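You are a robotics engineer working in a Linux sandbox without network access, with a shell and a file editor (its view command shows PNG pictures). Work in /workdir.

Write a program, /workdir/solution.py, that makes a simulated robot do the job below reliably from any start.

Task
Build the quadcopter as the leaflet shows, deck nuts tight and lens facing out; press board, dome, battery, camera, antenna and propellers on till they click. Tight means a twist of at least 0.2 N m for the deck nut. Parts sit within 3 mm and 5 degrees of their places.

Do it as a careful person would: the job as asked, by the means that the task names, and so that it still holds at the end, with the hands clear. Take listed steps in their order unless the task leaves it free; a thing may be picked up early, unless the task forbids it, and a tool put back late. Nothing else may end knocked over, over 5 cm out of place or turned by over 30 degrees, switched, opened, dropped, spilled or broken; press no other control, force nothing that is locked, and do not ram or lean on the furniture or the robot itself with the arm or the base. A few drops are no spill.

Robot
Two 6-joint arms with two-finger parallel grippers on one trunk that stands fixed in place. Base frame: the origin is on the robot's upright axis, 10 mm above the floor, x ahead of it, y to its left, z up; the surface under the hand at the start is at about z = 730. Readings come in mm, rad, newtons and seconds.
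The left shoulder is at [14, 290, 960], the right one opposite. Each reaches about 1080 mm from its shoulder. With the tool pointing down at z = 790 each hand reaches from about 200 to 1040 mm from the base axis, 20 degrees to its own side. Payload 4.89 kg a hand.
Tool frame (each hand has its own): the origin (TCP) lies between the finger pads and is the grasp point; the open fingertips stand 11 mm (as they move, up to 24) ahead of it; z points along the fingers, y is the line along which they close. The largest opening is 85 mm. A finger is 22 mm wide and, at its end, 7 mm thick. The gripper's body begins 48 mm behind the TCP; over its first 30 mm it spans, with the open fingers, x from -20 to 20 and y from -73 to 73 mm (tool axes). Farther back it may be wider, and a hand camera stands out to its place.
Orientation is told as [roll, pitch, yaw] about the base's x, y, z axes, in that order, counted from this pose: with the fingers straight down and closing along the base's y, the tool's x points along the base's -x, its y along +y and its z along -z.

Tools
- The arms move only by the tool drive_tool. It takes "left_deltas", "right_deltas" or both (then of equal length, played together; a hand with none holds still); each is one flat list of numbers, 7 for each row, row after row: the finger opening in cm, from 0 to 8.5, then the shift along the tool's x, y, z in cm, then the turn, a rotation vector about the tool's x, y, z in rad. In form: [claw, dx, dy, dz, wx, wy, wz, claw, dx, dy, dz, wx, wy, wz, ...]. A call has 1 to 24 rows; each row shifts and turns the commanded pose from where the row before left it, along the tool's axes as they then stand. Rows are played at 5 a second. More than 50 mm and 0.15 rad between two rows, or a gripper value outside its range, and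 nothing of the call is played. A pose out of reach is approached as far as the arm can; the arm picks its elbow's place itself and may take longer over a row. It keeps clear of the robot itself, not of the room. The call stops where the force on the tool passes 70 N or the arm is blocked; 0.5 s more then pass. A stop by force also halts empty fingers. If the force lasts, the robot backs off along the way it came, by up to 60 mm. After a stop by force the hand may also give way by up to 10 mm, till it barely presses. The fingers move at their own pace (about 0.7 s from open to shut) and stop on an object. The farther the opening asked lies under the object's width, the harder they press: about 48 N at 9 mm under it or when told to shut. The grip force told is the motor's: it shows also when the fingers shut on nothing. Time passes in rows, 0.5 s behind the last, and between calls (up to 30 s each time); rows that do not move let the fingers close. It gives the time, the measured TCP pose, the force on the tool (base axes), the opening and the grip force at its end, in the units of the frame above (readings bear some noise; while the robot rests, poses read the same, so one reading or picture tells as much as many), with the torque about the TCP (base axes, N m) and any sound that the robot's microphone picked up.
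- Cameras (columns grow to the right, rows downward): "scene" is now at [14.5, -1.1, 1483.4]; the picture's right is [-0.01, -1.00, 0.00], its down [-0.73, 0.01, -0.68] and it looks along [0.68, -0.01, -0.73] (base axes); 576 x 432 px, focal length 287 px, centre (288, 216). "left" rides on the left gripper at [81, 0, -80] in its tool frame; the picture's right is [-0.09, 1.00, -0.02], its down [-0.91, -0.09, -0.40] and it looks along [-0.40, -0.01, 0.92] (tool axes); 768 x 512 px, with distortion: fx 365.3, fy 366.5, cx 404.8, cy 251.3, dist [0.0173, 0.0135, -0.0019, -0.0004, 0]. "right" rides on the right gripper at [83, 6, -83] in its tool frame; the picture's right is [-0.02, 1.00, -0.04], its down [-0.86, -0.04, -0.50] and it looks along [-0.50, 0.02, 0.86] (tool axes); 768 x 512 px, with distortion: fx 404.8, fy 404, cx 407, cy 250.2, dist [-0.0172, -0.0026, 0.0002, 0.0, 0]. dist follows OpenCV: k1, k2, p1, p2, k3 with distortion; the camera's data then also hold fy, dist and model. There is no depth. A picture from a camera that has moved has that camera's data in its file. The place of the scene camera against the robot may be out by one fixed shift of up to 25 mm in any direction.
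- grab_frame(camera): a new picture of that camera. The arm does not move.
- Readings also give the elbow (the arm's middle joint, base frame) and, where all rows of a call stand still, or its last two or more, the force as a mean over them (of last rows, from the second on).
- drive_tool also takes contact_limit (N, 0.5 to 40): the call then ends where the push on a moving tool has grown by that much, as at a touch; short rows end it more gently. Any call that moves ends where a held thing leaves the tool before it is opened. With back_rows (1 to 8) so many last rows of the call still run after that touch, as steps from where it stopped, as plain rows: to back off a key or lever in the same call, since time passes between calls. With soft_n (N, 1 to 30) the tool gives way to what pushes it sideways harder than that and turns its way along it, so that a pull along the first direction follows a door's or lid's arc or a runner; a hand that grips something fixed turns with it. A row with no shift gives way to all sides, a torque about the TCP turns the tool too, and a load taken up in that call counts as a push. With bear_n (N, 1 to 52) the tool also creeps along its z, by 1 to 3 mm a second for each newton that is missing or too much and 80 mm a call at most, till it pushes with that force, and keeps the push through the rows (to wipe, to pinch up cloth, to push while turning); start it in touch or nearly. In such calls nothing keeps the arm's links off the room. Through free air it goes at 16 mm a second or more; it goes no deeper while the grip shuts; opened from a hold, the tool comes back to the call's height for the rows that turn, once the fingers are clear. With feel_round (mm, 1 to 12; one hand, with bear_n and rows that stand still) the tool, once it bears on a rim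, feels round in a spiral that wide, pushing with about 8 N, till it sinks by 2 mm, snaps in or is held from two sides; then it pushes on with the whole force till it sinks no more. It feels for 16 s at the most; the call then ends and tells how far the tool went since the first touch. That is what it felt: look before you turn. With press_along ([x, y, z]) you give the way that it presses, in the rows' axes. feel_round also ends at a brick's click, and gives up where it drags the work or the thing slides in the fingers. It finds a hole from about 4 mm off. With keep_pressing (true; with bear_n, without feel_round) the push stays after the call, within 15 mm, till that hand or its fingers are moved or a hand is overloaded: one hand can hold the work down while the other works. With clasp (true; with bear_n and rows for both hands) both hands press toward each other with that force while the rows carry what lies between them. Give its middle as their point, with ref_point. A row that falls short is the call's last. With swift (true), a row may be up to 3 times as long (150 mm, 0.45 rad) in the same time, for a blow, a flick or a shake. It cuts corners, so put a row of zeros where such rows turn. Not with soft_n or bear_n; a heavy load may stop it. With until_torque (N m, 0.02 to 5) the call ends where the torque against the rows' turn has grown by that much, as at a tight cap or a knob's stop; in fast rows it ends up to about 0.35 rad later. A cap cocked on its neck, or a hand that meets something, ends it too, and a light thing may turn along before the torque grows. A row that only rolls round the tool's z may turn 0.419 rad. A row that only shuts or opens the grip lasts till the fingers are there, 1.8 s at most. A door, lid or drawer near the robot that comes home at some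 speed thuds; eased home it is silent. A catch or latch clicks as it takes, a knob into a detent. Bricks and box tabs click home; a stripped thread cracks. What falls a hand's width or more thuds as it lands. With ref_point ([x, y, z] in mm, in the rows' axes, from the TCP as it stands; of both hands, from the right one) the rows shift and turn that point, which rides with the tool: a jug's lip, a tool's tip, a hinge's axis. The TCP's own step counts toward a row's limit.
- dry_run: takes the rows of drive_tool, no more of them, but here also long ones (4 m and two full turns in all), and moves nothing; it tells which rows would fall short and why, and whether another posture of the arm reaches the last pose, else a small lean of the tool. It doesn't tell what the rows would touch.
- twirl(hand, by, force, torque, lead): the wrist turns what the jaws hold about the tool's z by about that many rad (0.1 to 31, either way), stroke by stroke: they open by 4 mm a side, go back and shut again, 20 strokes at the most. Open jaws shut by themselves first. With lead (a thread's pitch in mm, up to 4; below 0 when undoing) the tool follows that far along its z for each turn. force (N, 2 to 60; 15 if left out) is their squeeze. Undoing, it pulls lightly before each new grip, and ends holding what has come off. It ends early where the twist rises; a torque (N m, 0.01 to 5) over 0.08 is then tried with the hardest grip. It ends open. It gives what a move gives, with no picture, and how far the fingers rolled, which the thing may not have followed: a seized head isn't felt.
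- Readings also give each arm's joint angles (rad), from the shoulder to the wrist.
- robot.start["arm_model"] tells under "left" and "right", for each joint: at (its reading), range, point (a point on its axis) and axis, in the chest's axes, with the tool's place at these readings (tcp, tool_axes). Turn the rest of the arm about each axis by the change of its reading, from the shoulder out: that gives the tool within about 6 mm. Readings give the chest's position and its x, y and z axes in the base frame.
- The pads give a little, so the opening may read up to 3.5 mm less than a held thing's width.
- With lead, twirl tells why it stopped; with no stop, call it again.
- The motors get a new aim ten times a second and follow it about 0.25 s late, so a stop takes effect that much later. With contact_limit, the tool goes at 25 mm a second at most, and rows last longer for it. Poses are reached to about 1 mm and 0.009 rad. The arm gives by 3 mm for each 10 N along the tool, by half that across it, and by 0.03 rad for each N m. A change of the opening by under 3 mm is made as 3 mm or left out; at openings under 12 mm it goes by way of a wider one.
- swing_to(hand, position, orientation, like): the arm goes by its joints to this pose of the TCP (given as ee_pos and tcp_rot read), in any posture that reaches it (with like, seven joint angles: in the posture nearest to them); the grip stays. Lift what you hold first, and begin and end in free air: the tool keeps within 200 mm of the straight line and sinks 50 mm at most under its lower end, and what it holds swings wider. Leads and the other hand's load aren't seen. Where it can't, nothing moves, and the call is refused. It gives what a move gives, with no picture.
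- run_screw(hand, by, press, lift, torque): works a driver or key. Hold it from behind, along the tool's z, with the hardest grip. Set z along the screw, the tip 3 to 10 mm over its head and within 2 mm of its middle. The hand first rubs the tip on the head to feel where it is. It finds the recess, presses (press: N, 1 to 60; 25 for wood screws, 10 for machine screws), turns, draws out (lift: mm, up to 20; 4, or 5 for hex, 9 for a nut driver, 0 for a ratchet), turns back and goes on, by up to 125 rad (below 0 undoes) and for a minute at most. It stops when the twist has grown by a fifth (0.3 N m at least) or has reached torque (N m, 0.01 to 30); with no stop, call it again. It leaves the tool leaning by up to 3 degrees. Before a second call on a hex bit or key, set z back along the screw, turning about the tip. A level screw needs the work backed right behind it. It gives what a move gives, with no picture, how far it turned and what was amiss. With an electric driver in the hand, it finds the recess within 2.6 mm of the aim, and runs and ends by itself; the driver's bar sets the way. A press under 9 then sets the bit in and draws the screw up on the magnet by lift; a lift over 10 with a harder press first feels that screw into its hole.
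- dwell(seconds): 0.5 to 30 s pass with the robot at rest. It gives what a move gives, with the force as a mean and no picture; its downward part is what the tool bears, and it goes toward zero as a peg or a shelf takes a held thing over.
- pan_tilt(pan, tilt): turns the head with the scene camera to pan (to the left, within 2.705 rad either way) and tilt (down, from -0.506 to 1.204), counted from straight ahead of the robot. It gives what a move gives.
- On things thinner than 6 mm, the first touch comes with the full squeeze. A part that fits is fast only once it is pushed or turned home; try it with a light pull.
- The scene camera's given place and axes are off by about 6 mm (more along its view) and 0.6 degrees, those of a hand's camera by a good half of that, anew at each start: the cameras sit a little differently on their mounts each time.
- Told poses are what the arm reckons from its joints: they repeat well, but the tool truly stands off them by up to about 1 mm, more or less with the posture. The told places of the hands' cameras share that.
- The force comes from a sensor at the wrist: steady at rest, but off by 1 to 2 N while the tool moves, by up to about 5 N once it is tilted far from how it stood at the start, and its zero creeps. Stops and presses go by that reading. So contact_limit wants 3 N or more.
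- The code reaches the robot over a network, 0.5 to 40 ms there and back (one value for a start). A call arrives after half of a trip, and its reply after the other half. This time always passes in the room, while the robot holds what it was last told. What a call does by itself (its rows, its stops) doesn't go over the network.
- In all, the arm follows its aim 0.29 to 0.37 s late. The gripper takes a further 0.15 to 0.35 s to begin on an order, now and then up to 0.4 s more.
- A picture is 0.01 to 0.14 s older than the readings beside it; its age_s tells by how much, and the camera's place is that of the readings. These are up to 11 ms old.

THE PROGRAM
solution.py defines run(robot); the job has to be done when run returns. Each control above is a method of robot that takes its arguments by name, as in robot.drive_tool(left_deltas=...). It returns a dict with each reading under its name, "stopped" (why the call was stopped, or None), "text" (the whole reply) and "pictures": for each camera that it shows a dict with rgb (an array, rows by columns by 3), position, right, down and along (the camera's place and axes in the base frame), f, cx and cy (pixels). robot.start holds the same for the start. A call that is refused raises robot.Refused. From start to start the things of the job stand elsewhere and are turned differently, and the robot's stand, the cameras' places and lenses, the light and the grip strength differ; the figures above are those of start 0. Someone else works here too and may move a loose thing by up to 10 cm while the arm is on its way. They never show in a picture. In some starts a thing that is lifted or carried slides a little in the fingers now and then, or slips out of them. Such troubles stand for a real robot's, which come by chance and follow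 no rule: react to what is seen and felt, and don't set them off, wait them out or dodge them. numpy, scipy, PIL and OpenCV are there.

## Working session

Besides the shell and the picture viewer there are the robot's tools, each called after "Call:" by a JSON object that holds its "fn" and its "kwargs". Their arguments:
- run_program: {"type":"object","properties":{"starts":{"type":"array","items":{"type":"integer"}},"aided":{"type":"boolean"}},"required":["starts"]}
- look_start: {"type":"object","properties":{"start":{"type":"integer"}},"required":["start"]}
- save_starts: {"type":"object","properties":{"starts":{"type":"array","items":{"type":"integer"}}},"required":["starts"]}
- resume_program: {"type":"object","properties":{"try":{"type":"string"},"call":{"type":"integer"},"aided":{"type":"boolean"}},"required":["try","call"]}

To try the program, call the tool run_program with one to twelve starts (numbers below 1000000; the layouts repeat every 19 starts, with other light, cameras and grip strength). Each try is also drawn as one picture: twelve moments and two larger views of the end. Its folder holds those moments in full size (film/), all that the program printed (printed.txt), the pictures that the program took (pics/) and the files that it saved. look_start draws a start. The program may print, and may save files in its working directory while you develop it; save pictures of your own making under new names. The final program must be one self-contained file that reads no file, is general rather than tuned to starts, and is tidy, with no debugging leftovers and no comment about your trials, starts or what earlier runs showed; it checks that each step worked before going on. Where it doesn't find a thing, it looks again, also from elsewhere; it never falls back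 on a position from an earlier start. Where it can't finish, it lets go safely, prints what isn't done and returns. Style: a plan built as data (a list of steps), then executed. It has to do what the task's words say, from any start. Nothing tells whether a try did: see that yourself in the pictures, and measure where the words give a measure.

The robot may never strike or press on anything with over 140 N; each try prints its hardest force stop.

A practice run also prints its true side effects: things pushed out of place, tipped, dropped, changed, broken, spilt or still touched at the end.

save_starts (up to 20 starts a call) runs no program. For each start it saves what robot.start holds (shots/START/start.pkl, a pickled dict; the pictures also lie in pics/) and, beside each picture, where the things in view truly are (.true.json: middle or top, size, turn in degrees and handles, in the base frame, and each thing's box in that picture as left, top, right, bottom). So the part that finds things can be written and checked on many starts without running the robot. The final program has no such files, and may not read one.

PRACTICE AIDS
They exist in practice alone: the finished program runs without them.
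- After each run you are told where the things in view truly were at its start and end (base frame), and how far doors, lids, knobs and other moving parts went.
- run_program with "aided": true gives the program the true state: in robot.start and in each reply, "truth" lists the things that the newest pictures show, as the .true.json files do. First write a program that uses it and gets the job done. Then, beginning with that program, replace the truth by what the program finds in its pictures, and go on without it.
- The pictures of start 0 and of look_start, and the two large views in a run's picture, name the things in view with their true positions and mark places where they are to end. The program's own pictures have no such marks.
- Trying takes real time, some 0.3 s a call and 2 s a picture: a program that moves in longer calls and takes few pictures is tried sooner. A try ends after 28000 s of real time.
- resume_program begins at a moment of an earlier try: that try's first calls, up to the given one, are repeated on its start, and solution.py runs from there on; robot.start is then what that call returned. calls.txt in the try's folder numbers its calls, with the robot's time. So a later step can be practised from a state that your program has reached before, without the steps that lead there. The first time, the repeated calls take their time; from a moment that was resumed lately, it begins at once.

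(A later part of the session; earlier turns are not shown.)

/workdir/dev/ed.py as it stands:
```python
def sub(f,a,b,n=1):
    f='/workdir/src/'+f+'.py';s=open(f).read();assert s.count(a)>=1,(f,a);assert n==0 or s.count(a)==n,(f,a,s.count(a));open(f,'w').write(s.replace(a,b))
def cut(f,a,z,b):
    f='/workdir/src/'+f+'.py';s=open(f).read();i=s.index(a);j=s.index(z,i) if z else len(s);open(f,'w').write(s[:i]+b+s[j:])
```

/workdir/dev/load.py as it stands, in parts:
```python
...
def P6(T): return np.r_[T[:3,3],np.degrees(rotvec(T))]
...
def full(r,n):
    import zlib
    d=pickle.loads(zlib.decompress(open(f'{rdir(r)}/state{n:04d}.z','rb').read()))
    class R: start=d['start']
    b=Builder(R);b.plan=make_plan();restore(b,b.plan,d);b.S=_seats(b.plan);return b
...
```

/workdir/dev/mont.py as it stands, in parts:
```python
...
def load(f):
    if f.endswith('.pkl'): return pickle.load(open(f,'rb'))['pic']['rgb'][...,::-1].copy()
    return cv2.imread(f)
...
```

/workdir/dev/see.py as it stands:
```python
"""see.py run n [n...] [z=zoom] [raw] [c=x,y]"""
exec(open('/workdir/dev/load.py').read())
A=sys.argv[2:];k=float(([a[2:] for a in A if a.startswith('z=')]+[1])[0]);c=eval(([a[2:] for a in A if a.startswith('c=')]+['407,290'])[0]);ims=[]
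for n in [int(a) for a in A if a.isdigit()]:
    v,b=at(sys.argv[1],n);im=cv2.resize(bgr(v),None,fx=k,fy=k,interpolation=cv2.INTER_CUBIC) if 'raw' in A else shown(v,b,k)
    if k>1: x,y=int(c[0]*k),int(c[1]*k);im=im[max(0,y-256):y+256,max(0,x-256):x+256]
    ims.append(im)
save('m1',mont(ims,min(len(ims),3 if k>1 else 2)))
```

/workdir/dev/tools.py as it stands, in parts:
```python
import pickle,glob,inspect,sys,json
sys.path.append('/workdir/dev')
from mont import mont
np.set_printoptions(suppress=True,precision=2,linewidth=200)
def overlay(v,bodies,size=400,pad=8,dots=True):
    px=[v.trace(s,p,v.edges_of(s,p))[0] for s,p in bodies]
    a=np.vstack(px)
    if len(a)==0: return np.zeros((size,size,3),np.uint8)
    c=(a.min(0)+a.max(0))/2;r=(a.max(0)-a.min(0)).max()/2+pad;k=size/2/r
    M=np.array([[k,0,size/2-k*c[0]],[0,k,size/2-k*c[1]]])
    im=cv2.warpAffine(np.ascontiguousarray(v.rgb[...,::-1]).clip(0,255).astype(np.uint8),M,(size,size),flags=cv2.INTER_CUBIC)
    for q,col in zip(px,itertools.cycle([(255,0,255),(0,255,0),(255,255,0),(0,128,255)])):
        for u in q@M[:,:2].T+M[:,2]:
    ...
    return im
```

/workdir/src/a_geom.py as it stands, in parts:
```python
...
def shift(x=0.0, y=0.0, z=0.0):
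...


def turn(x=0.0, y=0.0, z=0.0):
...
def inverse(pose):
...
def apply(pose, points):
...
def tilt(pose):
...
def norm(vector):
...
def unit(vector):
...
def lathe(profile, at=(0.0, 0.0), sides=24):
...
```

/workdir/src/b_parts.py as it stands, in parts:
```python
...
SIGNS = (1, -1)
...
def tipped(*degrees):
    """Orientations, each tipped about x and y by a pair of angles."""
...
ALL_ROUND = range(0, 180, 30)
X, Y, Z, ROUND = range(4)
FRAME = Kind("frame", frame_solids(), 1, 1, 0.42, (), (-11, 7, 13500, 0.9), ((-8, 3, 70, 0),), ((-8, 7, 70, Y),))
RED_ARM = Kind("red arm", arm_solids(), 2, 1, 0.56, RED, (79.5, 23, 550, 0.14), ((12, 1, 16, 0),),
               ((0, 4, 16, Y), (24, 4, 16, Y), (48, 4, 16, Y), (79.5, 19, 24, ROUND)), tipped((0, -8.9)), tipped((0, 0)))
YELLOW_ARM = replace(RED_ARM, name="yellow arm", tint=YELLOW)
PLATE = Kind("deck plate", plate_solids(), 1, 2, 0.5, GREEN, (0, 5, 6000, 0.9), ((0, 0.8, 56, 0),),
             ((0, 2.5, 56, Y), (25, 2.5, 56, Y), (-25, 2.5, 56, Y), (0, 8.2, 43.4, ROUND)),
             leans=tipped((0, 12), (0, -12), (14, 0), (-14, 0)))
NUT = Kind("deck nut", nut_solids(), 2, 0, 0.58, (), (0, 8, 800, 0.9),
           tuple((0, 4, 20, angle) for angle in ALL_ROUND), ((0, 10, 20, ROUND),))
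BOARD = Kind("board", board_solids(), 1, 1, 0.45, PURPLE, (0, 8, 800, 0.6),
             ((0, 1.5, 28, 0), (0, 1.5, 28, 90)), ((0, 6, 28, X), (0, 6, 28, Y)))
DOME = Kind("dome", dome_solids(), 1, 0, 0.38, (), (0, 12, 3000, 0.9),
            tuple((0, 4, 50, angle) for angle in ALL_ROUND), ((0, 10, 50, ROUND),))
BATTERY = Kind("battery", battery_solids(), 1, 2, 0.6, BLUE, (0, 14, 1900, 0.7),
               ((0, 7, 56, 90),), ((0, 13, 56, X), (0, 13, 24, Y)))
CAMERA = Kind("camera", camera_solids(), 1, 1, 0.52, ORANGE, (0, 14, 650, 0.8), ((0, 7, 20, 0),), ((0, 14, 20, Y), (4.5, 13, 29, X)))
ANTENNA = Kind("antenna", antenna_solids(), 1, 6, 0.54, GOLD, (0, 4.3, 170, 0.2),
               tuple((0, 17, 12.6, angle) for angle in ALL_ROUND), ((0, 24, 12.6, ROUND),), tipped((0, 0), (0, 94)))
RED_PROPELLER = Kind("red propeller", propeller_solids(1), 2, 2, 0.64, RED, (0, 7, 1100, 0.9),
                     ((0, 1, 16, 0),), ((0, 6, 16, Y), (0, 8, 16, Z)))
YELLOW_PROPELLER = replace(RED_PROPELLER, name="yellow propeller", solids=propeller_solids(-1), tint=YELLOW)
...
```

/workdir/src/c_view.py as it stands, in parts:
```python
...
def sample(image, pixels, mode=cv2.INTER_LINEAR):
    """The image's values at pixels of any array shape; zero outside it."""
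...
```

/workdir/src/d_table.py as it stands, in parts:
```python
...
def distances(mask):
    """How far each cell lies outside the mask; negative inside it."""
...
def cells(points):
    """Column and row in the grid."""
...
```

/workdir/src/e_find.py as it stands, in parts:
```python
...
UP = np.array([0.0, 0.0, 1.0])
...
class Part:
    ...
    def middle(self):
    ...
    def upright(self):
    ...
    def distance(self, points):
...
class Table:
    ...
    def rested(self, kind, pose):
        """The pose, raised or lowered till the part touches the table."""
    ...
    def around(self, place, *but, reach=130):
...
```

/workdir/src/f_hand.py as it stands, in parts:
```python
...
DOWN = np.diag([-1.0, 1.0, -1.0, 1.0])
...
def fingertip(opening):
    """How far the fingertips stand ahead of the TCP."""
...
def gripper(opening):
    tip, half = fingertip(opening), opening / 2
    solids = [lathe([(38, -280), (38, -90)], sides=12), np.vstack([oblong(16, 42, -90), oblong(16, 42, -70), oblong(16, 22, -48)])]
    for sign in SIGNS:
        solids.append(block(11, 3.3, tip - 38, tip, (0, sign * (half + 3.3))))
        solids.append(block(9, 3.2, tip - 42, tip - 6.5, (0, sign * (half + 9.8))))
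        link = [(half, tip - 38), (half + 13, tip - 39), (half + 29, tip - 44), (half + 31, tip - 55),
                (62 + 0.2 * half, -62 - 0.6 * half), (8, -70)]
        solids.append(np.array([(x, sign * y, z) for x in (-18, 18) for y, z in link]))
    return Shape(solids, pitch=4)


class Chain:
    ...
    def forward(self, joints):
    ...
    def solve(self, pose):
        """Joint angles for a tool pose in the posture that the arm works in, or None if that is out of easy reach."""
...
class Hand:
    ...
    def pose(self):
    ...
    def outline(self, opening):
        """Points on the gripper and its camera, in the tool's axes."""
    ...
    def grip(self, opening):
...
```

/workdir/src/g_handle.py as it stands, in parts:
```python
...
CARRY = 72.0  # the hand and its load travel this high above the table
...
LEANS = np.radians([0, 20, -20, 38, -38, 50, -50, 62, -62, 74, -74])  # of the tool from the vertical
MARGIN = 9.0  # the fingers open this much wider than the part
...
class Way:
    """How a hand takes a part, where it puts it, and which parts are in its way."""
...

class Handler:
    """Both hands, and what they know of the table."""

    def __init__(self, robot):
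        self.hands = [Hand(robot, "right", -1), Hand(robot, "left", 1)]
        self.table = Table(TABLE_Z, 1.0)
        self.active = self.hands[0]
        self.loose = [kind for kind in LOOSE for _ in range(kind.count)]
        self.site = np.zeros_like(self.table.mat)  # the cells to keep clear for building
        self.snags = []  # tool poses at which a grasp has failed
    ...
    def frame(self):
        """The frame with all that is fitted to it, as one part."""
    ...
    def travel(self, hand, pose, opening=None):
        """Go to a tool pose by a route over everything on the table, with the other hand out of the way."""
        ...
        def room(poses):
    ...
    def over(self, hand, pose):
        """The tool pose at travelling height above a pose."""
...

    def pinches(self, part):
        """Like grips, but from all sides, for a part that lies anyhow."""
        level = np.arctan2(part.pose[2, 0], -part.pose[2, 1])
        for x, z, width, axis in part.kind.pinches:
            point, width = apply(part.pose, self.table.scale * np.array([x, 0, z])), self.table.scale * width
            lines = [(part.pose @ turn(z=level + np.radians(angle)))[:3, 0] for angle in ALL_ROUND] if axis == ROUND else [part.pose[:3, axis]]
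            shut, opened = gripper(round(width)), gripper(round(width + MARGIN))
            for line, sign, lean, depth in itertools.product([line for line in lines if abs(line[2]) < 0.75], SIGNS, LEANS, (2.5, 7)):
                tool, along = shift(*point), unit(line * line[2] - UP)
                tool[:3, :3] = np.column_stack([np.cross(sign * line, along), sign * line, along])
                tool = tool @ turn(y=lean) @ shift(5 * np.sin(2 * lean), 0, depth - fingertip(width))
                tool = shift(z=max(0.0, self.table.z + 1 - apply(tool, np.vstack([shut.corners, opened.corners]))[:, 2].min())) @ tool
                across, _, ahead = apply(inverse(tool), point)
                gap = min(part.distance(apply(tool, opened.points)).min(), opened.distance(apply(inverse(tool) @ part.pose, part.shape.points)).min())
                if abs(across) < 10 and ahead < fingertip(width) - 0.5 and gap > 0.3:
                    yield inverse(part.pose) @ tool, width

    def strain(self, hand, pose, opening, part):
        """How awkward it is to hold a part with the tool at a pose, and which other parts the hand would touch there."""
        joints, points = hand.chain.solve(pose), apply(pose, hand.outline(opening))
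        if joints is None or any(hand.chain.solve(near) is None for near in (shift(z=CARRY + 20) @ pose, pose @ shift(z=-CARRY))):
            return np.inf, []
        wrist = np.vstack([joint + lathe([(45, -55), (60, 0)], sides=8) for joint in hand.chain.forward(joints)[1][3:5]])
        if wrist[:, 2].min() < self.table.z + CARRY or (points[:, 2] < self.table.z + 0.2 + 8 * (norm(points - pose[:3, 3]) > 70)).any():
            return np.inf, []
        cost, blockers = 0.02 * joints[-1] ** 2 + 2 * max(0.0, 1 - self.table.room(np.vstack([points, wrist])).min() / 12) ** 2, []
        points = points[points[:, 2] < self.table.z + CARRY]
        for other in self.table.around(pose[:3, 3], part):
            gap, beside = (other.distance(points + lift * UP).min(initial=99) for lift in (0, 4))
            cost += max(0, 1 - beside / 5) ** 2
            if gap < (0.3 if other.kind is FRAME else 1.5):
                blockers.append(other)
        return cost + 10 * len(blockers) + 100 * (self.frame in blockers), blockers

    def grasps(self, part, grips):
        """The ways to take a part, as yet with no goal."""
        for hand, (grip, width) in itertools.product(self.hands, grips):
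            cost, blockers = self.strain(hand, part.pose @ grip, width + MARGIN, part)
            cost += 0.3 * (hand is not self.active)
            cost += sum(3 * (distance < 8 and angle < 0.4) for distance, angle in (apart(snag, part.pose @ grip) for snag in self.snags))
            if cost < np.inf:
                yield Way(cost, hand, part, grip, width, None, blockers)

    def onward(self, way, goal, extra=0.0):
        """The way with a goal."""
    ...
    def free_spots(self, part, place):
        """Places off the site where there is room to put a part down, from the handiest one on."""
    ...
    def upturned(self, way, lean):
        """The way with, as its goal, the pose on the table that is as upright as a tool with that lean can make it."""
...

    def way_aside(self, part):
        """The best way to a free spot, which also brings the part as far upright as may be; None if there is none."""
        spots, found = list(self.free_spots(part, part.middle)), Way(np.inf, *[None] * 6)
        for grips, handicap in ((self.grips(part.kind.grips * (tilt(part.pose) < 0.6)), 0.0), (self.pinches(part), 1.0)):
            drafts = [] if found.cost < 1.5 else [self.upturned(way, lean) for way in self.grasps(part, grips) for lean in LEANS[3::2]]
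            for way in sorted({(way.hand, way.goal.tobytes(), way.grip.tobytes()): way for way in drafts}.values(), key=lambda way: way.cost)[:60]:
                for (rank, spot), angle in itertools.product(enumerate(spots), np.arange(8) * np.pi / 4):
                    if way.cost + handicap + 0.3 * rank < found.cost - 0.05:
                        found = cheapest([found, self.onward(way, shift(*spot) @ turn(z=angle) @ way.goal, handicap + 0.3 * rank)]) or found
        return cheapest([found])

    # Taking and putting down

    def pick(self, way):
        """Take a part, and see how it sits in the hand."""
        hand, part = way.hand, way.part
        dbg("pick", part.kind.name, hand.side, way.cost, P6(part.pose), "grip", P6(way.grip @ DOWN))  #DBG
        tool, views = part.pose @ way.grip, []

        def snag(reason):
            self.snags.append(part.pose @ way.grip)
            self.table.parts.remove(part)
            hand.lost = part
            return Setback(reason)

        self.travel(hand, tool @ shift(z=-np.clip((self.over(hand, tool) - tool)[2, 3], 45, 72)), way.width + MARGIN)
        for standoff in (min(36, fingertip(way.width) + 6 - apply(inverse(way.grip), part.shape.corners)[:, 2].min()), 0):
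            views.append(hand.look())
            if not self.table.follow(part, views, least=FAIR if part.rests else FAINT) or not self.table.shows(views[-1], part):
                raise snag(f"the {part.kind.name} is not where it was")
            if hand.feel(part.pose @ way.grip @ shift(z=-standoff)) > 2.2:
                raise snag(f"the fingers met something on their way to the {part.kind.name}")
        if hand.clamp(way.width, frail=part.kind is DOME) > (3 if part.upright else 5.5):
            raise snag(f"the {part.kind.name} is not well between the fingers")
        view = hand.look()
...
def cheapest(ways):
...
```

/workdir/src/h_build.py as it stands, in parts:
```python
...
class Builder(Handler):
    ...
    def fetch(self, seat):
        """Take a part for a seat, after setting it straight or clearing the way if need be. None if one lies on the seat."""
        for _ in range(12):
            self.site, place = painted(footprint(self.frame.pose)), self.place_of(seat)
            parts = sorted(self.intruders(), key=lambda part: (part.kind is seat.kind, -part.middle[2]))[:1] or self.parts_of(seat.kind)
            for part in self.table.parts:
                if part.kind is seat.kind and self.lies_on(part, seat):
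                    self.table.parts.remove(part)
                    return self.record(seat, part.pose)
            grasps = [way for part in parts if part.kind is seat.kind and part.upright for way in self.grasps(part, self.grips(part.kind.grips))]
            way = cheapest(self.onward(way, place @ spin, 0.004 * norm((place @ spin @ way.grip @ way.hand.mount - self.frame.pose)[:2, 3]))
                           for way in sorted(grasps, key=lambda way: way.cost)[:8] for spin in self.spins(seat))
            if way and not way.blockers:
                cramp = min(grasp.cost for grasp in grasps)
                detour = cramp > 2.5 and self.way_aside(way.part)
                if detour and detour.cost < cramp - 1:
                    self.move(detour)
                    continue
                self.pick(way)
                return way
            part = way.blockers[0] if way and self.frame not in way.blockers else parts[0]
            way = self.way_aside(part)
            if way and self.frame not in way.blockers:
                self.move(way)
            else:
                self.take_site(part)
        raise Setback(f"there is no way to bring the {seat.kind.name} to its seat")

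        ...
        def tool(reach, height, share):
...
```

```bash
cd /workdir && cat dev/w1.py; cat > /tmp/t.py <<'EOF'
exec(open('/workdir/dev/load.py').read())
b=full('029_start44',189);part=[p for p in b.table.parts if p.kind is YELLOW_ARM][0]
t0=time.time();G=list(b.grasps(part,b.pinches(part)));print(len(G),time.time()-t0)
D=sorted([(b.upturned(w,l),w,l) for w in G for l in LEANS[3::2]],key=lambda x:x[0].cost)
spots=list(b.free_spots(part,part.middle));print(spots)
for d,w,l in D[:60:3]:
    on=[b.onward(d,shift(*s)@turn(z=a)@d.goal).cost-d.cost for s in spots[:4] for a in np.arange(8)*np.pi/4]
    print(w.hand.side,round(w.cost,2),round(d.cost,2),round(np.degrees(l)),P6(w.grip@DOWN).round(),round(np.degrees(tilt(part.pose@w.grip@DOWN))),[p.kind.name for p in w.blockers],np.sort(on)[:3].round(1))
EOF
python /tmp/t.py; python dev/see.py 029_start44 119 123
```

```text
exec(open('/workdir/dev/load.py').read())
b=full('016_start0',203);rng=np.random.default_rng(0);base=list(b.table.parts)
for kind,(x,y) in [(ANTENNA,(0,94)),(NUT,(90,0)),(NUT,(180,0)),(NUT,(0,0)),(RED_ARM,(90,0)),(RED_ARM,(180,-14)),(RED_PROPELLER,(90,0)),(RED_PROPELLER,(0,161)),(PLATE,(180,0)),(BOARD,(180,0)),(DOME,(180,0)),(BATTERY,(90,0)),(BATTERY,(180,0)),(BATTERY,(0,90)),(CAMERA,(90,0)),(CAMERA,(180,0)),(CAMERA,(0,-90))]:
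    tb=b.table;p=Part(kind,tb.shapes[kind],tb.rested(kind,shift(560,200)@turn(z=rng.uniform(0,6))@tipped((x,y))[0]),False)
    tb.parts=base+[p];t0=time.time();w=b.way_aside(p)
    if w is None: print(kind.name,x,y,'NONE');continue
    print(kind.name,x,y,round(time.time()-t0,1),'s cost',round(w.cost,1),w.hand.side,'w',round(w.width),'pick lean',np.degrees([tilt(p.pose@w.grip@DOWN),tilt(w.goal@w.grip@DOWN),tilt(w.goal)]).round(),'drop',(apply(w.goal,p.shape.corners)[:,2].min()-tb.z).round(1),'tip',apply(w.grip,(0,0,fingertip(w.width))),'elev',(w.goal@w.grip)[2,1].round(2),[q.kind.name for q in w.blockers])
9 0.4344522953033447
[array([566., 416.]), array([622., 442.]), array([578., 484.]), array([682., 438.]), array([638., 500.]), array([576., 544.]), array([418., 440.]), array([634., 560.])]
left 6.65 7.62 38 [ 77.  11.  36. -20. -19. -92.] 74 [] [0. 0. 0.]
left 6.65 7.62 74 [ 77.  11.  36. -20. -19. -92.] 74 [] [0. 0. 0.]
left 7.37 8.25 62 [ 77.  16.  33. -30. -28. -90.] 62 [] [0. 0. 0.]
right 7.69 8.57 50 [ 77.  16.  33. -30. -28. -90.] 62 [] [0. 0. 0.]
left 5.22 10.58 74 [  85.   21.   12. -120.  -64.  -70.] 35 [] [inf inf inf]
left 4.38 11.14 74 [ 85.  20.   8. -66. 124.  26.] 47 [] [0. 0. 0.]
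left 4.3 11.69 62 [  85.   20.    8. -134.  -72.  -52.] 47 [] [0. 0. 0.]
left 5.3 11.94 50 [ 85.  21.  12. -58. 108.  34.] 35 [] [0. 0. 0.]
left 4.38 12.42 50 [ 85.  20.   8. -66. 124.  26.] 47 [] [0. 0. 0.]
left 5.3 12.61 38 [ 85.  21.  12. -58. 108.  34.] 35 [] [0. 0. 0.]
left 8.53 13.08 62 [ 88.  19.  14. -48.  90.  41.] 30 [] [0. 0. 0.]
left 8.53 13.73 50 [ 88.  19.  14. -48.  90.  41.] 30 [] [0. 0. 0.]
```

View /workdir/v/m1.png

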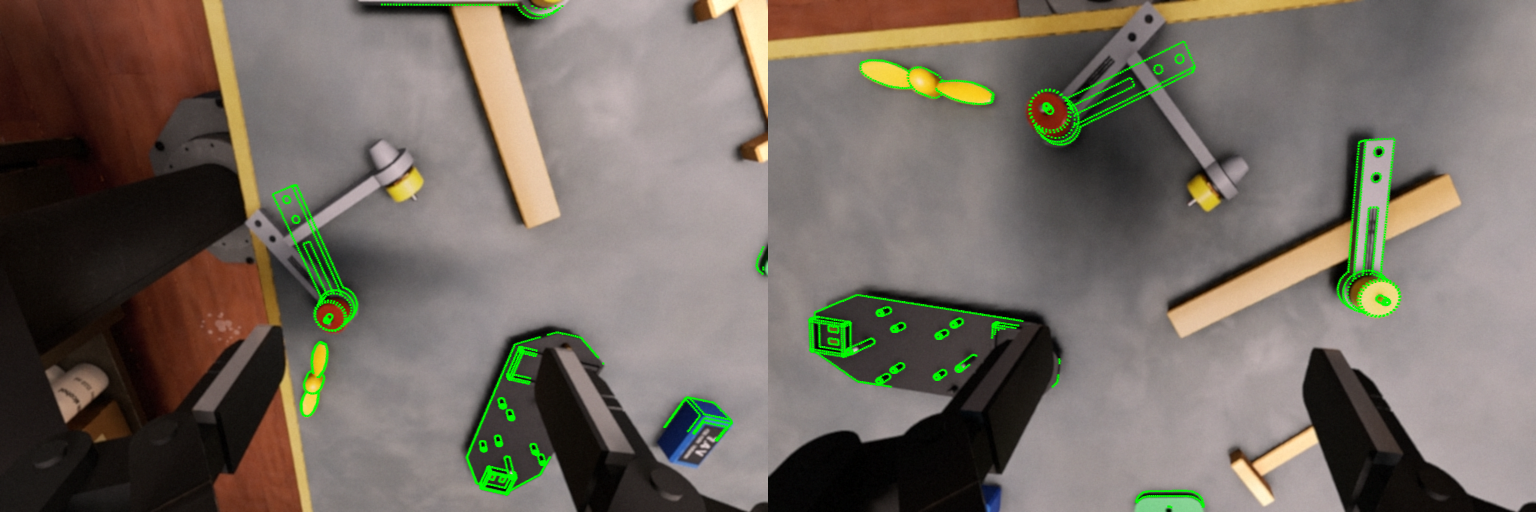

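```bash
cd /workdir && ls runs/029_start44/map* | head -3; python - <<'EOF'
import cv2,numpy as np
a=[cv2.imread(f'/workdir/runs/029_start44/map{n:04d}.png') for n in (47,103)]
cv2.imwrite('/workdir/v/m1.png',np.vstack(a))
EOF
```

```text
runs/029_start44/map0047.png
runs/029_start44/map0103.png
runs/029_start44/map0233.png
```

View /workdir/v/m1.png

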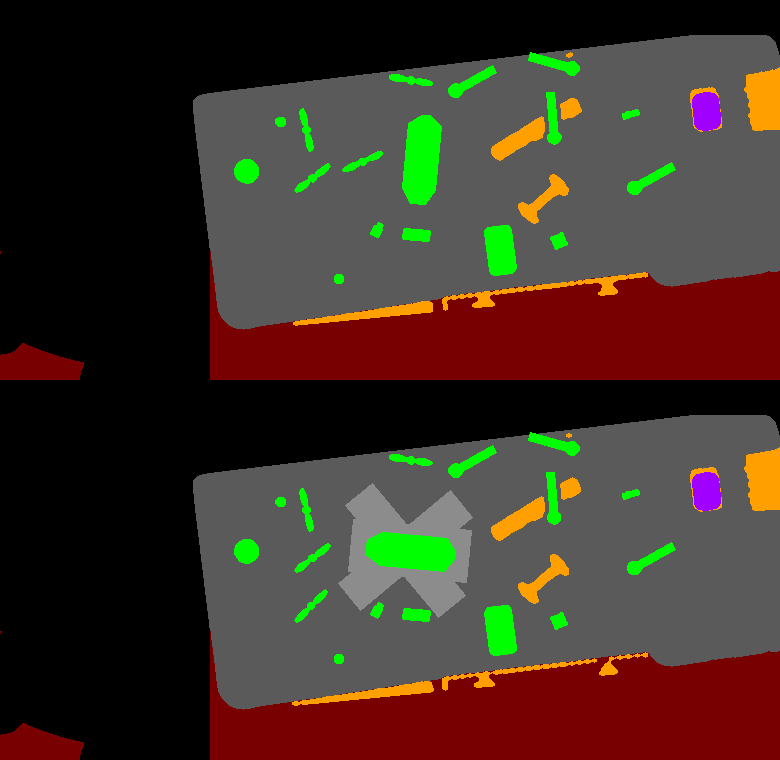

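```bash
cd /workdir && ls runs/029_start44/film; cat > /tmp/t.py <<'EOF'
exec(open('/workdir/dev/load.py').read())
b=full('029_start44',189);part=[p for p in b.table.parts if p.kind is YELLOW_ARM][0]
w=b.way_aside(part);tool=part.pose@w.grip;h=w.hand
for s in (0,36,72):
    t=tool@shift(z=-s);P=apply(t,h.outline(31));d=b.frame.distance(P);print(P6(t)[:3],d.min(),P[d.argmin()],h.outline(31)[d.argmin()],h.chain.forward(h.chain.solve(t))[1][3:].round().tolist())
print(tool)
EOF
python /tmp/t.py
```

```text
00_0s.png
01_26s.png
02_66s.png
03_128s.png
04_161s.png
05_205s.png
06_267s.png
07_329s.png
08_408s.png
09_534s.png
10_666s.png
11_817s.png
[491.36 208.44 756.88] 0.8045108868391964 [579.11 108.32 755.53] [ -38.     0.  -127.6] [[665.0, 162.0, 919.0], [617.0, 45.0, 919.0], [581.0, 106.0, 796.0]]
[514.17 182.42 766.8 ] 0.8517235773392287 [579.43 110.84 755.57] [-37.49   1.9  -90.  ] [[691.0, 136.0, 929.0], [640.0, 20.0, 929.0], [604.0, 80.0, 806.0]]
[536.98 156.39 776.73] 5.69838137125064 [609.68  73.44 768.83] [ -38.      0.   -103.85] [[716.0, 109.0, 939.0], [663.0, -6.0, 939.0], [627.0, 54.0, 816.0]]
[[ -0.18   0.75  -0.63 491.36]
 [  0.21   0.66   0.72 208.44]
 [  0.96  -0.    -0.28 756.88]
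 [  0.     0.     0.     1.  ]]
```

```bash
cd /workdir && cat > /tmp/e.py <<'EOF'
exec(open('/workdir/dev/ed.py').read())
cut('g_handle','    def pinches(self, part):','    def grasps(self, part, grips):','''    def pinches(self, part):
        """Like grips, but from all sides, for a part that lies anyhow."""
        level = np.arctan2(part.pose[2, 0], -part.pose[2, 1])
        for x, z, width, axis in part.kind.pinches:
            point, width = apply(part.pose, self.table.scale * np.array([x, 0, z])), self.table.scale * width
            lines = [(part.pose @ turn(z=level + np.radians(angle)))[:3, 0] for angle in ALL_ROUND] if axis == ROUND else [part.pose[:3, axis]]
            shut, opened = gripper(round(width)), gripper(round(width + MARGIN))
            for line, sign, lean, depth in itertools.product([line for line in lines if abs(line[2]) < 0.75], SIGNS, LEANS, (2.5, 7)):
                square, along = shift(*point), unit(line * line[2] - UP)
                square[:3, :3] = np.column_stack([np.cross(sign * line, along), sign * line, along])
                for aside in (5 * np.sin(2 * lean), 5, -5):
                    tool = square @ turn(y=lean) @ shift(aside, 0, depth - fingertip(width))
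                    tool = shift(z=max(0.0, self.table.z + 1 - apply(tool, np.vstack([shut.corners, opened.corners]))[:, 2].min())) @ tool
                    across, _, ahead = apply(inverse(tool), point)
                    points = apply(inverse(tool) @ part.pose, part.shape.points)
                    gap = min(part.distance(apply(tool, opened.points)).min(), opened.distance(points).min(), shut.distance(points).min() + 1.5)
                    if abs(across) < 10 and ahead < fingertip(width) - 0.5 and gap > 0.3:
                        yield inverse(part.pose) @ tool, width
                        break

    def strain(self, hand, pose, opening, part):
        """How awkward it is to come at a part with the tool at a pose, and which other parts the hand would touch."""
        joints, points = hand.chain.solve(pose), apply(pose, hand.outline(opening))
        if joints is None or any(hand.chain.solve(near) is None for near in (shift(z=CARRY + 20) @ pose, pose @ shift(z=-CARRY))):
            return np.inf, []
        wrist = np.vstack([joint + lathe([(45, -55), (60, 0)], sides=8) for joint in hand.chain.forward(joints)[1][3:5]])
        cost, blockers = 0.02 * joints[-1] ** 2 + 2 * max(0.0, 1 - self.table.room(np.vstack([points, wrist])).min() / 12) ** 2, []
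        points = np.vstack([points - back * pose[:3, 2] for back in (0, CARRY / 2, CARRY)])
        points = points[points[:, 2] < self.table.z + CARRY]
        leeway = np.interp(norm(points - pose[:3, 3]), (30, 100), (0, 9))
        if wrist[:, 2].min() < self.table.z + CARRY or (points[:, 2] - leeway < self.table.z + 0.2).any():
            return np.inf, []
        for other in self.table.around(pose[:3, 3], part, reach=100 + 150 * tilt(pose @ DOWN)):
            gap, beside = ((other.distance(points + lift * UP) - leeway).min(initial=99) for lift in (0, 4))
            cost += min(2, max(0, 1 - beside / 5)) ** 2
            if gap < (0.3 if other.kind is FRAME else 1.5):
                blockers.append(other)
        return cost + 10 * len(blockers) + 100 * (self.frame in blockers), blockers

''')
cut('g_handle','    def way_aside(self, part):','    # Taking and putting down','''    def drafts(self, part, grips):
        """The best ways to take a part and bring it upright, as yet with no place to put it."""
        ways = [self.upturned(way, lean) for way in self.grasps(part, grips) for lean in LEANS[3::2]]
        return sorted({(way.hand, way.goal.tobytes(), way.grip.tobytes()): way for way in ways}.values(), key=lambda way: way.cost)[:60]

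    def detour(self, part, grips, spots):
        """The best way to put a part down as it lies, but where and so turned that it is easier to bring upright."""
        way = cheapest(replace(way, cost=way.cost + tilt(part.pose @ way.grip @ DOWN)) for way in self.grasps(part, grips))
        lying = self.table.rested(part.kind, shift(*-part.middle) @ part.pose)
        goals = [shift(*spot) @ turn(z=(k + rank / 2) * np.pi / 3) @ lying for rank, spot in enumerate(spots[:2]) for k in range(6)]
        return way and cheapest(self.onward(way, goal, 3 + later.cost) for goal in goals for later in self.drafts(replace(part, pose=goal), grips)[:1])

    def way_aside(self, part):
        """The best way to a free spot, which also brings the part as far upright as may be; None if there is none."""
        spots, pinches, found = list(self.free_spots(part, part.middle)), list(self.pinches(part)), Way(np.inf, *[None] * 6)
        for grips, handicap in ((self.grips(part.kind.grips * (tilt(part.pose) < 0.6)), 0.0), (pinches, 1.0)):
            for way in self.drafts(part, grips) if found.cost > 1.5 else ():
                for (rank, spot), angle in itertools.product(enumerate(spots), np.arange(8) * np.pi / 4):
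                    if way.cost + handicap + 0.3 * rank < found.cost - 0.05:
                        found = cheapest([found, self.onward(way, shift(*spot) @ turn(z=angle) @ way.goal, handicap + 0.3 * rank)]) or found
        return cheapest([found, found.cost > 4 and self.detour(part, pinches, spots) or found])

''')
sub('g_handle','''        self.travel(hand, tool @ shift(z=-np.clip((self.over(hand, tool) - tool)[2, 3], 45, 72)), way.width + MARGIN)
''','''        try:
            self.travel(hand, tool @ shift(z=-np.clip((self.over(hand, tool) - tool)[2, 3], 45, CARRY)), way.width + MARGIN)
        except Setback as setback:
            raise snag(setback) from None
''')
sub('b_parts','''((0, 4, 16, Y), (24, 4, 16, Y), (48, 4, 16, Y), (79.5, 19, 24, ROUND)), tipped''','''((0, 4, 16, Y), (24, 4, 16, Y), (48, 4, 16, Y), (45, 4, 8, Z), (79.5, 19, 24, ROUND)), tipped''')
sub('b_parts','''((0, 24, 12.6, ROUND),), tipped''','''((0, 24, 12.6, ROUND), (0, 4, 14, ROUND), (0, 17, 34, Z)),
               tipped''')
sub('b_parts','''((0, 6, 16, Y), (0, 8, 16, Z)))''','''((0, 6, 16, Y), (0, 8, 16, Z), (27, 5, 14, Y), (-27, 5, 14, Y)))''')
sub('f_hand','lathe([(38, -280), (38, -90)], sides=12)','lathe([(40, -280), (40, -90)], sides=12)')
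EOF
python /tmp/e.py; cat > dev/w2.py <<'EOF'
"""w2.py run state kind"""
exec(open('/workdir/dev/load.py').read())
b=full(sys.argv[1],int(sys.argv[2]));tb=b.table
for p in [p for p in tb.parts if p.kind.name==sys.argv[3]]:
    t0=time.time();w=b.way_aside(p)
    if w is None: print('NONE');continue
    print(p.kind.name,p.middle.round(),round(time.time()-t0,1),'s cost',round(w.cost,1),w.hand.side,'w',round(w.width),'tilt, pick lean, put lean, goal tilt',np.degrees([tilt(p.pose),tilt(p.pose@w.grip@DOWN),tilt(w.goal@w.grip@DOWN),tilt(w.goal)]).round(),'drop',(apply(w.goal,p.shape.corners)[:,2].min()-tb.z).round(1),'tip',apply(w.grip,(0,0,fingertip(w.width))),[q.kind.name for q in w.blockers])
EOF
(python dev/w2.py 029_start44 189 "yellow arm"; python dev/w2.py 029_start53 643 antenna; python dev/w2.py 029_start53 643 "yellow propeller"; python dev/w2.py 028_start43 153 "yellow arm") & python dev/w1.py > /tmp/w1.txt; wait; cat /tmp/w1.txt
```

```text
yellow arm [443. 205. 747.] 18.3 s cost 3.9 left w 23 tilt, pick lean, put lean, goal tilt [98.  0.  0. 98.] drop 0.0 tip [75.99 -1.75 23.49] []
antenna [ 480. -123.  743.] 66.6 s cost 4.4 right w 34 tilt, pick lean, put lean, goal tilt [93. 38. 38. 93.] drop 0.0 tip [ 4.71 -3.17 16.92] []
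yellow propeller [ 472. -107.  744.] 3.7 s cost 1.0 right w 14 tilt, pick lean, put lean, goal tilt [0. 0. 0. 0.] drop 0.0 tip [-26.94   0.     1.  ] []
yellow propeller [ 695. -198.  744.] 0.3 s cost 0.0 right w 16 tilt, pick lean, put lean, goal tilt [0. 0. 0. 0.] drop 0.0 tip [0. 0. 1.] []
yellow arm [430. 206. 746.] 32.0 s cost 6.7 left w 15 tilt, pick lean, put lean, goal tilt [166.  38.  74.  54.] drop 0.0 tip [13.89 -0.    4.2 ] []
antenna 0 94 36.5 s cost 10.5 left w 12 pick lean [50. 44.  0.] drop 0.0 tip [-2.5   0.   18.25] elev -0.0 []
deck nut 90 0 10.7 s cost 13.9 left w 20 pick lean [62. 28.  0.] drop 0.0 tip [0.   2.49 5.65] elev 0.0 []
deck nut 180 0 54.3 s cost 15.8 right w 20 pick lean [20. 62. 98.] drop 3.6 tip [-0.   -3.88  8.96] elev 0.0 []
deck nut 0 0 60.7 s cost 5.2 right w 20 pick lean [0. 0. 0.] drop 0.0 tip [0.   0.   3.92] elev 0.0 []
red arm 90 0 2.5 s cost 3.7 right w 24 pick lean [38. 53.  9.] drop 0.0 tip [77.9  -5.05 21.02] elev -0.15 []
red arm 180 -14 32.0 s cost 10.1 right w 16 pick lean [  0.   0. 166.] drop 0.0 tip [0.6  0.   6.35] elev -0.0 []
red propeller 90 0 10.7 s cost 19.2 right w 16 pick lean [38. 50. 40.] drop 0.0 tip [-5.36  1.02  7.84] elev 0.77 []
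red propeller 0 161 36.2 s cost 18.4 right w 16 pick lean [  0.   0. 161.] drop 0.0 tip [0.81 0.   8.24] elev -0.0 []
deck plate 180 0 30.9 s cost 14.5 left w 55 pick lean [62. 50. 68.] drop 0.0 tip [-20.34  -0.    -0.04] elev 0.0 []
board 180 0 23.7 s cost 18.2 right w 27 pick lean [  0.   0. 180.] drop 0.0 tip [-0.    0.    9.56] elev -0.0 []
dome 180 0 64.4 s cost 8.4 right w 49 pick lean [  0.   0. 180.] drop 0.0 tip [ 0.   0.  12.3] elev 0.0 []
battery 90 0 17.1 s cost 4.0 right w 55 pick lean [ 0.  0. 90.] drop 0.0 tip [-0.   -2.5  12.74] elev -0.0 []
battery 180 0 28.2 s cost 13.1 right w 24 pick lean [  0.   0. 180.] drop 0.0 tip [ 0.   -0.   15.24] elev 0.0 []
battery 0 90 10.2 s cost 9.2 left w 24 pick lean [62. 28.  0.] drop 0.0 tip [-2.49 -0.    8.58] elev 0.0 []
camera 90 0 10.0 s cost 14.0 right w 28 pick lean [50. 40.  0.] drop 0.0 tip [4.41 2.17 7.66] elev -0.0 []
camera 180 0 28.7 s cost 18.8 right w 28 pick lean [  0.   0. 180.] drop 0.0 tip [ 4.41 -0.   19.74] elev 0.0 []
camera 0 -90 9.9 s cost 9.8 left w 20 pick lean [20. 70.  0.] drop 1.0 tip [-1.25 -0.    9.84] elev 0.0 []
```

```bash
cd /workdir && cat > /tmp/e.py <<'EOF'
exec(open('/workdir/dev/ed.py').read())
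sub('g_handle','''        lying = self.table.rested(''','''        grips = sorted(grips, key=lambda grip: self.upturned(Way(0, None, part, *grip, None, []), LEANS[5]).cost)[:8]
        lying = self.table.rested(''')
EOF
python /tmp/e.py; cat > /tmp/t.py <<'EOF'
exec(open('/workdir/dev/load.py').read())
b=full('016_start0',203);tb=b.table
print(tb.room(np.array([[560,200,tb.z+5.]])),[(p.kind.name,p.middle.round()) for p in tb.around(np.array([560,200]))])
p=Part(NUT,tb.shapes[NUT],shift(560,200,tb.z));print(list(b.free_spots(p,p.middle)))
EOF
python /tmp/t.py
```

```text
[-16.79] [('deck nut', array([650., 262., 737.]))]
[array([626., 210.]), array([642., 152.]), array([604., 288.]), array([514., 138.]), array([686., 200.]), array([530.,  80.]), array([642.,  92.]), array([504., 198.])]
```

```bash
cd /workdir && cat > dev/w1.py <<'EOF'
exec(open('/workdir/dev/load.py').read())
b=full(sys.argv[1],int(sys.argv[2]));rng=np.random.default_rng(int(sys.argv[3]));base=list(b.table.parts);tb=b.table
for kind,(x,y) in [(ANTENNA,(0,94)),(ANTENNA,(0,94)),(NUT,(90,0)),(NUT,(58,0)),(NUT,(180,0)),(RED_ARM,(98,0)),(RED_ARM,(61,0)),(RED_ARM,(180,-14)),(RED_PROPELLER,(90,0)),(RED_PROPELLER,(0,161)),(PLATE,(180,0)),(BOARD,(180,0)),(DOME,(180,0)),(BATTERY,(90,0)),(BATTERY,(180,0)),(BATTERY,(0,90)),(CAMERA,(90,0)),(CAMERA,(180,0)),(CAMERA,(0,-90))]:
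    while True:
        p=Part(kind,tb.shapes[kind],tb.rested(kind,shift(*rng.uniform((400,-400),(850,400)))@turn(z=rng.uniform(0,6.3))@tipped((x,y))[0]),False)
        P=apply(p.pose,p.shape.points);gap=min(q.distance(P).min() for q in base)
        if tb.room(P).min()>0 and 0<gap<20 and sample(distances(tb.mat),cells(P)).max()<0: break
    tb.parts=base+[p];t0=time.time();w=b.way_aside(p)
    if w is None: print(kind.name,x,y,p.middle.round(),'NONE');continue
    print(kind.name,x,y,p.middle[:2].round(),'gap',round(gap),round(time.time()-t0),'s cost',round(w.cost,1),'w',round(w.width),'leans',np.degrees([tilt(p.pose@w.grip@DOWN),tilt(w.goal@w.grip@DOWN),tilt(w.goal)]).round(),'drop',(apply(w.goal,p.shape.corners)[:,2].min()-tb.z).round(1),'elev',(w.goal@w.grip)[2,1].round(2),[q.kind.name for q in w.blockers])
EOF
ls runs/029_start56/state* | sed -n 5,12p | tr '\n' ' '; python dev/w1.py 029_start44 189 0 > /tmp/w0.txt & python dev/w1.py 029_start53 618 1 > /tmp/w1.txt; wait; cat /tmp/w0.txt /tmp/w1.txt
```

```text
runs/029_start56/state0165.z runs/029_start56/state0200.z runs/029_start56/state0244.z runs/029_start56/state0268.z runs/029_start56/state0409.z runs/029_start56/state0531.z runs/029_start56/state0544.z runs/029_start56/state0569.z antenna 0 94 [ 702. -180.] gap 0 10 s cost 3.7 w 13 leans [ 0.  0. 94.] drop 0.0 elev 0.0 []
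antenna 0 94 [421. 242.] gap 16 7 s cost 2.1 w 12 leans [38. 56.  0.] drop 0.0 elev 0.0 []
deck nut 90 0 [821. 246.] gap 5 6 s cost 11.3 w 19 leans [ 0.  0. 90.] drop 0.0 elev -0.0 []
deck nut 58 0 [677. -99.] gap 12 2 s cost 1.6 w 19 leans [38. 20.  0.] drop 0.0 elev -0.0 []
deck nut 180 0 [710. -89.] gap 16 13 s cost 10.3 w 19 leans [62. 38. 80.] drop 2.7 elev 0.0 []
red arm 98 0 [643. -99.] gap 1 7 s cost 4.1 w 8 leans [ 8.  8. 98.] drop 0.0 elev -0.14 []
red arm 61 0 [ 517. -261.] gap 10 3 s cost 1.5 w 23 leans [32. 34.  9.] drop 0.0 elev -0.13 []
red arm 180 -14 [ 611. -222.] gap 2 11 s cost 7.2 w 15 leans [62. 62. 42.] drop -0.0 elev -0.0 []
red propeller 90 0 [444.  96.] gap 8 4 s cost 18.6 w 15 leans [62. 50. 40.] drop 0.0 elev -0.77 ['red arm']
red propeller 0 161 [557. -56.] gap 8 12 s cost 7.2 w 13 leans [  0.   0. 161.] drop 0.0 elev 0.0 []
deck plate 180 0 [797.   9.] gap 11 14 s cost 8.5 w 54 leans [62. 50. 68.] drop 0.0 elev -0.0 []
board 180 0 [702. 172.] gap 11 8 s cost 9.7 w 27 leans [50. 38. 92.] drop 0.0 elev 0.0 []
dome 180 0 [ 636. -329.] gap 6 24 s cost 7.9 w 48 leans [50. 74. 56.] drop -0.0 elev -0.0 []
battery 90 0 [694.  -8.] gap 6 9 s cost 129.1 w 54 leans [20. 20. 90.] drop 0.0 elev -0.0 ['battery', 'frame']
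battery 180 0 [764.  -9.] gap 5 10 s cost 10.0 w 23 leans [20. 62. 98.] drop 0.0 elev 0.0 []
battery 0 90 [704. 335.] gap 13 5 s cost 3.7 w 23 leans [ 0.  0. 90.] drop 0.0 elev -0.0 []
camera 90 0 [783. -86.] gap 12 6 s cost 4.8 w 28 leans [38. 38. 90.] drop 0.0 elev 0.0 []
camera 180 0 [559. -67.] gap 11 11 s cost 9.3 w 28 leans [62. 38. 80.] drop 0.4 elev -0.0 []
camera 0 -90 [728. 273.] gap 17 4 s cost 6.8 w 19 leans [20. 70.  0.] drop 1.3 elev 0.0 []
antenna 0 94 [ 497. -348.] gap 3 4 s cost 1.9 w 13 leans [50. 44.  0.] drop 0.0 elev -0.0 []
antenna 0 94 [ 817. -278.] gap 11 4 s cost 2.8 w 13 leans [38. 56.  0.] drop 0.0 elev 0.0 []
deck nut 90 0 [ 768. -353.] gap 9 1 s cost 3.3 w 20 leans [38. 52.  0.] drop 4.6 elev -0.0 []
deck nut 58 0 [ 715. -252.] gap 15 2 s cost 1.6 w 20 leans [38. 20.  0.] drop 0.0 elev -0.0 []
deck nut 180 0 [ 714. -297.] gap 12 14 s cost 9.7 w 20 leans [62. 38. 80.] drop 1.8 elev 0.0 []
red arm 98 0 [544.  -6.] gap 1 3 s cost 1.9 w 24 leans [50. 49.  9.] drop 0.0 elev 0.15 []
red arm 61 0 [ 503. -161.] gap 0 5 s cost 1.5 w 24 leans [32. 34.  9.] drop 0.0 elev -0.13 []
red arm 180 -14 [ 644. -203.] gap 0 13 s cost 7.4 w 16 leans [50. 74. 42.] drop 0.0 elev -0.0 []
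red propeller 90 0 [ 773. -300.] gap 1 6 s cost 18.8 w 16 leans [38. 50. 40.] drop -0.0 elev 0.77 ['red propeller']
red propeller 0 161 [574.   3.] gap 17 16 s cost 6.9 w 14 leans [  0.   0. 161.] drop 0.0 elev -0.0 []
deck plate 180 0 [ 457. -222.] gap 13 16 s cost 8.2 w 56 leans [62. 50. 68.] drop 0.0 elev 0.0 []
board 180 0 [ 530. -322.] gap 19 10 s cost 9.5 w 28 leans [62. 38. 80.] drop 0.0 elev -0.0 []
dome 180 0 [497. -68.] gap 9 26 s cost 7.8 w 50 leans [50. 74. 56.] drop 0.0 elev 0.0 []
battery 90 0 [ 778. -359.] gap 10 6 s cost 5.7 w 56 leans [38. 38. 90.] drop 0.0 elev 0.0 []
battery 180 0 [ 411. -348.] gap 4 8 s cost 8.9 w 24 leans [38. 62. 80.] drop 0.0 elev -0.0 []
battery 0 90 [ 432. -348.] gap 1 1 s cost 1.6 w 24 leans [50. 40.  0.] drop 0.0 elev 0.0 []
camera 90 0 [ 430. -353.] gap 4 3 s cost 12.6 w 29 leans [62. 28.  0.] drop 0.0 elev 0.0 ['battery']
camera 180 0 [ 522. -177.] gap 16 12 s cost 8.9 w 20 leans [38. 62. 80.] drop 0.0 elev 0.0 []
camera 0 -90 [ 732. -288.] gap 2 3 s cost 2.2 w 20 leans [62. 28.  0.] drop 0.0 elev 0.0 []
```

```bash
cd /workdir && cat > /tmp/e.py <<'EOF'
exec(open('/workdir/dev/ed.py').read())
cut('g_handle','    def drafts(self, part, grips):','    # Taking and putting down','''    def way_up(self, part, grips, spots, found=NO_WAY):
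        """The best way to take a part and put it down on one of some spots as upright as may be, if it beats a found one."""
        drafts = [self.upturned(way, lean) for way in self.grasps(part, grips) for lean in LEANS[3::2]]
        for way in sorted({(way.hand, way.goal.tobytes(), way.grip.tobytes()): way for way in drafts}.values(), key=lambda way: way.cost)[:80]:
            for (rank, spot), angle in itertools.product(enumerate(spots), np.arange(8) * np.pi / 4):
                if way.cost + 0.3 * rank < found.cost - 0.05:
                    found = cheapest([found, self.onward(way, shift(*spot) @ turn(z=angle) @ way.goal, 0.3 * rank)]) or found
        return found

    def way_aside(self, part):
        """The best way to a free spot, or None. It brings the part upright or, where that is hard, turns it so that it is easier."""
        spots = list(self.free_spots(part, part.middle))
        plain = self.way_up(part, self.grips(part.kind.grips * (tilt(part.pose) < 0.6)), spots)
        if plain.cost < 1.5:
            return plain
        pinches = list(self.pinches(part))
        ways = [self.way_up(part, pinches, spots, replace(plain, cost=plain.cost - 1))]
        lift = cheapest(replace(way, cost=way.cost + tilt(part.pose @ way.grip @ DOWN) + 2) for way in self.grasps(part, pinches))
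        if lift and spots and not part.upright and ways[0].cost > lift.cost + 1:
            lying = self.table.rested(part.kind, shift(*-part.middle) @ part.pose)
            for goal in (shift(*spots[0]) @ turn(z=angle) @ lying for angle in np.arange(5) * 0.4 * np.pi):
                ways.append(self.onward(lift, goal, self.way_up(replace(part, pose=goal), pinches, spots[:2]).cost))
        return cheapest(ways)

''')
sub('g_handle','''class Handler:
''','''NO_WAY = Way(np.inf, *[None] * 6)


class Handler:
''')
sub('h_build','if detour and detour.cost < cramp - 1:','if detour and detour.cost < cramp - 2:')
EOF
python /tmp/e.py; (python dev/w2.py 029_start44 189 "yellow arm"; python dev/w2.py 029_start53 643 antenna) & (python dev/w2.py 029_start53 618 antenna; python dev/w2.py 028_start43 153 "yellow arm"); wait
grep -E "pick|put|SETBACK|HUNT|EXAM|SLID|slid" runs/029_start52/log.txt | cut -c1-150 | sed -n '/deck plate/,$p' | head -50
```

```text
yellow arm [443. 205. 747.] 7.4 s cost 3.0 left w 23 tilt, pick lean, put lean, goal tilt [98.  0.  0. 98.] drop 0.0 tip [75.99 -1.75 23.49] []
antenna [ 472. -159.  743.] 8.0 s cost 0.8 left w 13 tilt, pick lean, put lean, goal tilt [94. 38. 56.  0.] drop 0.0 tip [-0.52 -0.   15.76] []
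yellow arm [430. 206. 746.] 23.5 s cost 5.7 left w 15 tilt, pick lean, put lean, goal tilt [166.  38.  74.  54.] drop 0.0 tip [13.89 -0.    4.2 ] []
antenna [ 480. -123.  743.] 44.6 s cost 3.4 right w 34 tilt, pick lean, put lean, goal tilt [93. 38. 38. 93.] drop 0.0 tip [ 4.71 -3.17 16.92] []
[196] pick deck plate left 1.06 [483.93 260.38 751.74 -4.03 -9.01 49.12] grip [ 0.54 -2.72 27.1 5.7 6.95 -78.57]
[206] put [632. 376. 743.86 0. 0. 0. ] 0.0 7.6
[211] pick deck plate left 0.34 [631.56 376.47 743.86 -0. 0. 0.02] grip [ 0. 0. 20.39 0. 0. 0. ]
[220] SETBACK the deck plate has slipped out of the fingers
[224] EXAMINE [630.96 235.08 826.52]
[234] HUNT deck plate [630.08 299.97 751.28] [(8.69, 1.19, 0), (8.69, 1.19, 0), (8.69, 1.19, 0), (8.69, 1.19, 0), (8.69, 1.19, 0), (8.69, 1.19, 0), (8
[234] pick deck plate left 0.35 [630.09 299.97 743.86 0. -0. -21.48] grip [ 0. 0. 20.39 0. 0. 0. ]
[254] pick deck nut left 0.19 [834.96 199.36 743.86 -0. -0. -2.06] grip [ 0. 0. 27.56 0. 0. 0. ]
[381] pick deck nut right 0.19 [768.1 23.26 743.86 -0. -0. -3.61] grip [ 0. 0. 27.56 0. 0. 30. ]
[511] pick board left 0.41 [ 787.54 90.18 743.86 -0. -0. -130.81] grip [ 0. 0. 24.7 0. 0. 180. ]
[535] pick dome left 0.32 [600.09 -96.35 743.86 0. 0. 4.01] grip [ 0. 0. 24.73 0. 0. -30. ]
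[561] pick antenna left 5.45 [ 704.54 -141.13 752.15 0.95 94. -0.89] grip [ -21.05 0. 22.31 -131.64 0. 122.76]
[571] put [ 713.69 -148.31 747.82 -12.56 30.32 43.8 ] 32.0 61.99
[576] EXAMINE [ 719.74 -142.02 762.22]
[588] HUNT antenna [ 728.54 -128.78 750.79] [(5.75, 1.12, 93), (5.74, 1.12, 93), (5.74, 1.12, 93), (5.74, 1.12, 93), (5.74, 1.12, 93), (5.74, 1.12, 93
[588] pick antenna left 2.03 [ 717.52 -141.49 751.54 -99.43 -1.32 -63.26] grip [ 13.51 -14.77 29.29 22.59 51.29 -43.82]
[601] put [ 668. -122. 743.86 0. 0. 90. ] 0.0 54.87
[606] pick antenna left 0.13 [ 668.57 -121.28 743.86 0. 0. 86.57] grip [ 0. 0. 40.45 -0. -0. -90. ]
[650] pick camera right 0.44 [ 805.24 -106.74 743.86 -0. -0. 17.74] grip [ 0. 0. 30.54 0. 0. 0. ]
[702] pick battery right 0.07 [847.47 14.98 743.86 -0. 0. 85.95] grip [ 0. 0. 26.54 -0. -0. -90. ]
[754] pick yellow propeller left 0.13 [524.28 73.51 743.86 0. -0. 135.18] grip [ 0. 0. 24.59 0. 0. 180. ]
[778] pick red propeller right 0.42 [ 826.5 -206.15 743.86 0. 0. 35.16] grip [ 0. 0. 24.59 0. 0. 0. ]
[805] pick yellow propeller right 0.17 [ 633.17 -227.72 743.86 -0. -0. 3.18] grip [ 0. 0. 24.59 0. 0. 0. ]
[828] pick red propeller right 1.44 [ 747.79 -287.56 743.86 0. 0. 26.4 ] grip [ 0. 0. 24.59 0. 0. 0. ]
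[838] slid? 0.23 [-0.58 0.03 11.54 0.01 15.78 0.03]
[838] SLID 0.1 [-0.62 0.36 -0. -0. -0. -0. ]
[838] SETBACK the red propeller has shifted in the fingers
[848] EXAMINE [ 583.56 -129.53 751.42]
[858] HUNT red propeller [ 579.78 -126.31 751.96] [(5.73, 1.1, 1), (5.73, 1.1, 1), (5.73, 1.1, 1), (5.73, 1.1, 1), (5.72, 1.1, 1), (3.42, 0.65, 22), (
[858] EXAMINE [546.9 -21.7 840.6]
[896] pick red propeller left 0.22 [ 579.94 -126.22 743.86 -0. 0. -153.17] grip [ 0. 0. 24.59 0. 0. 180. ]
```

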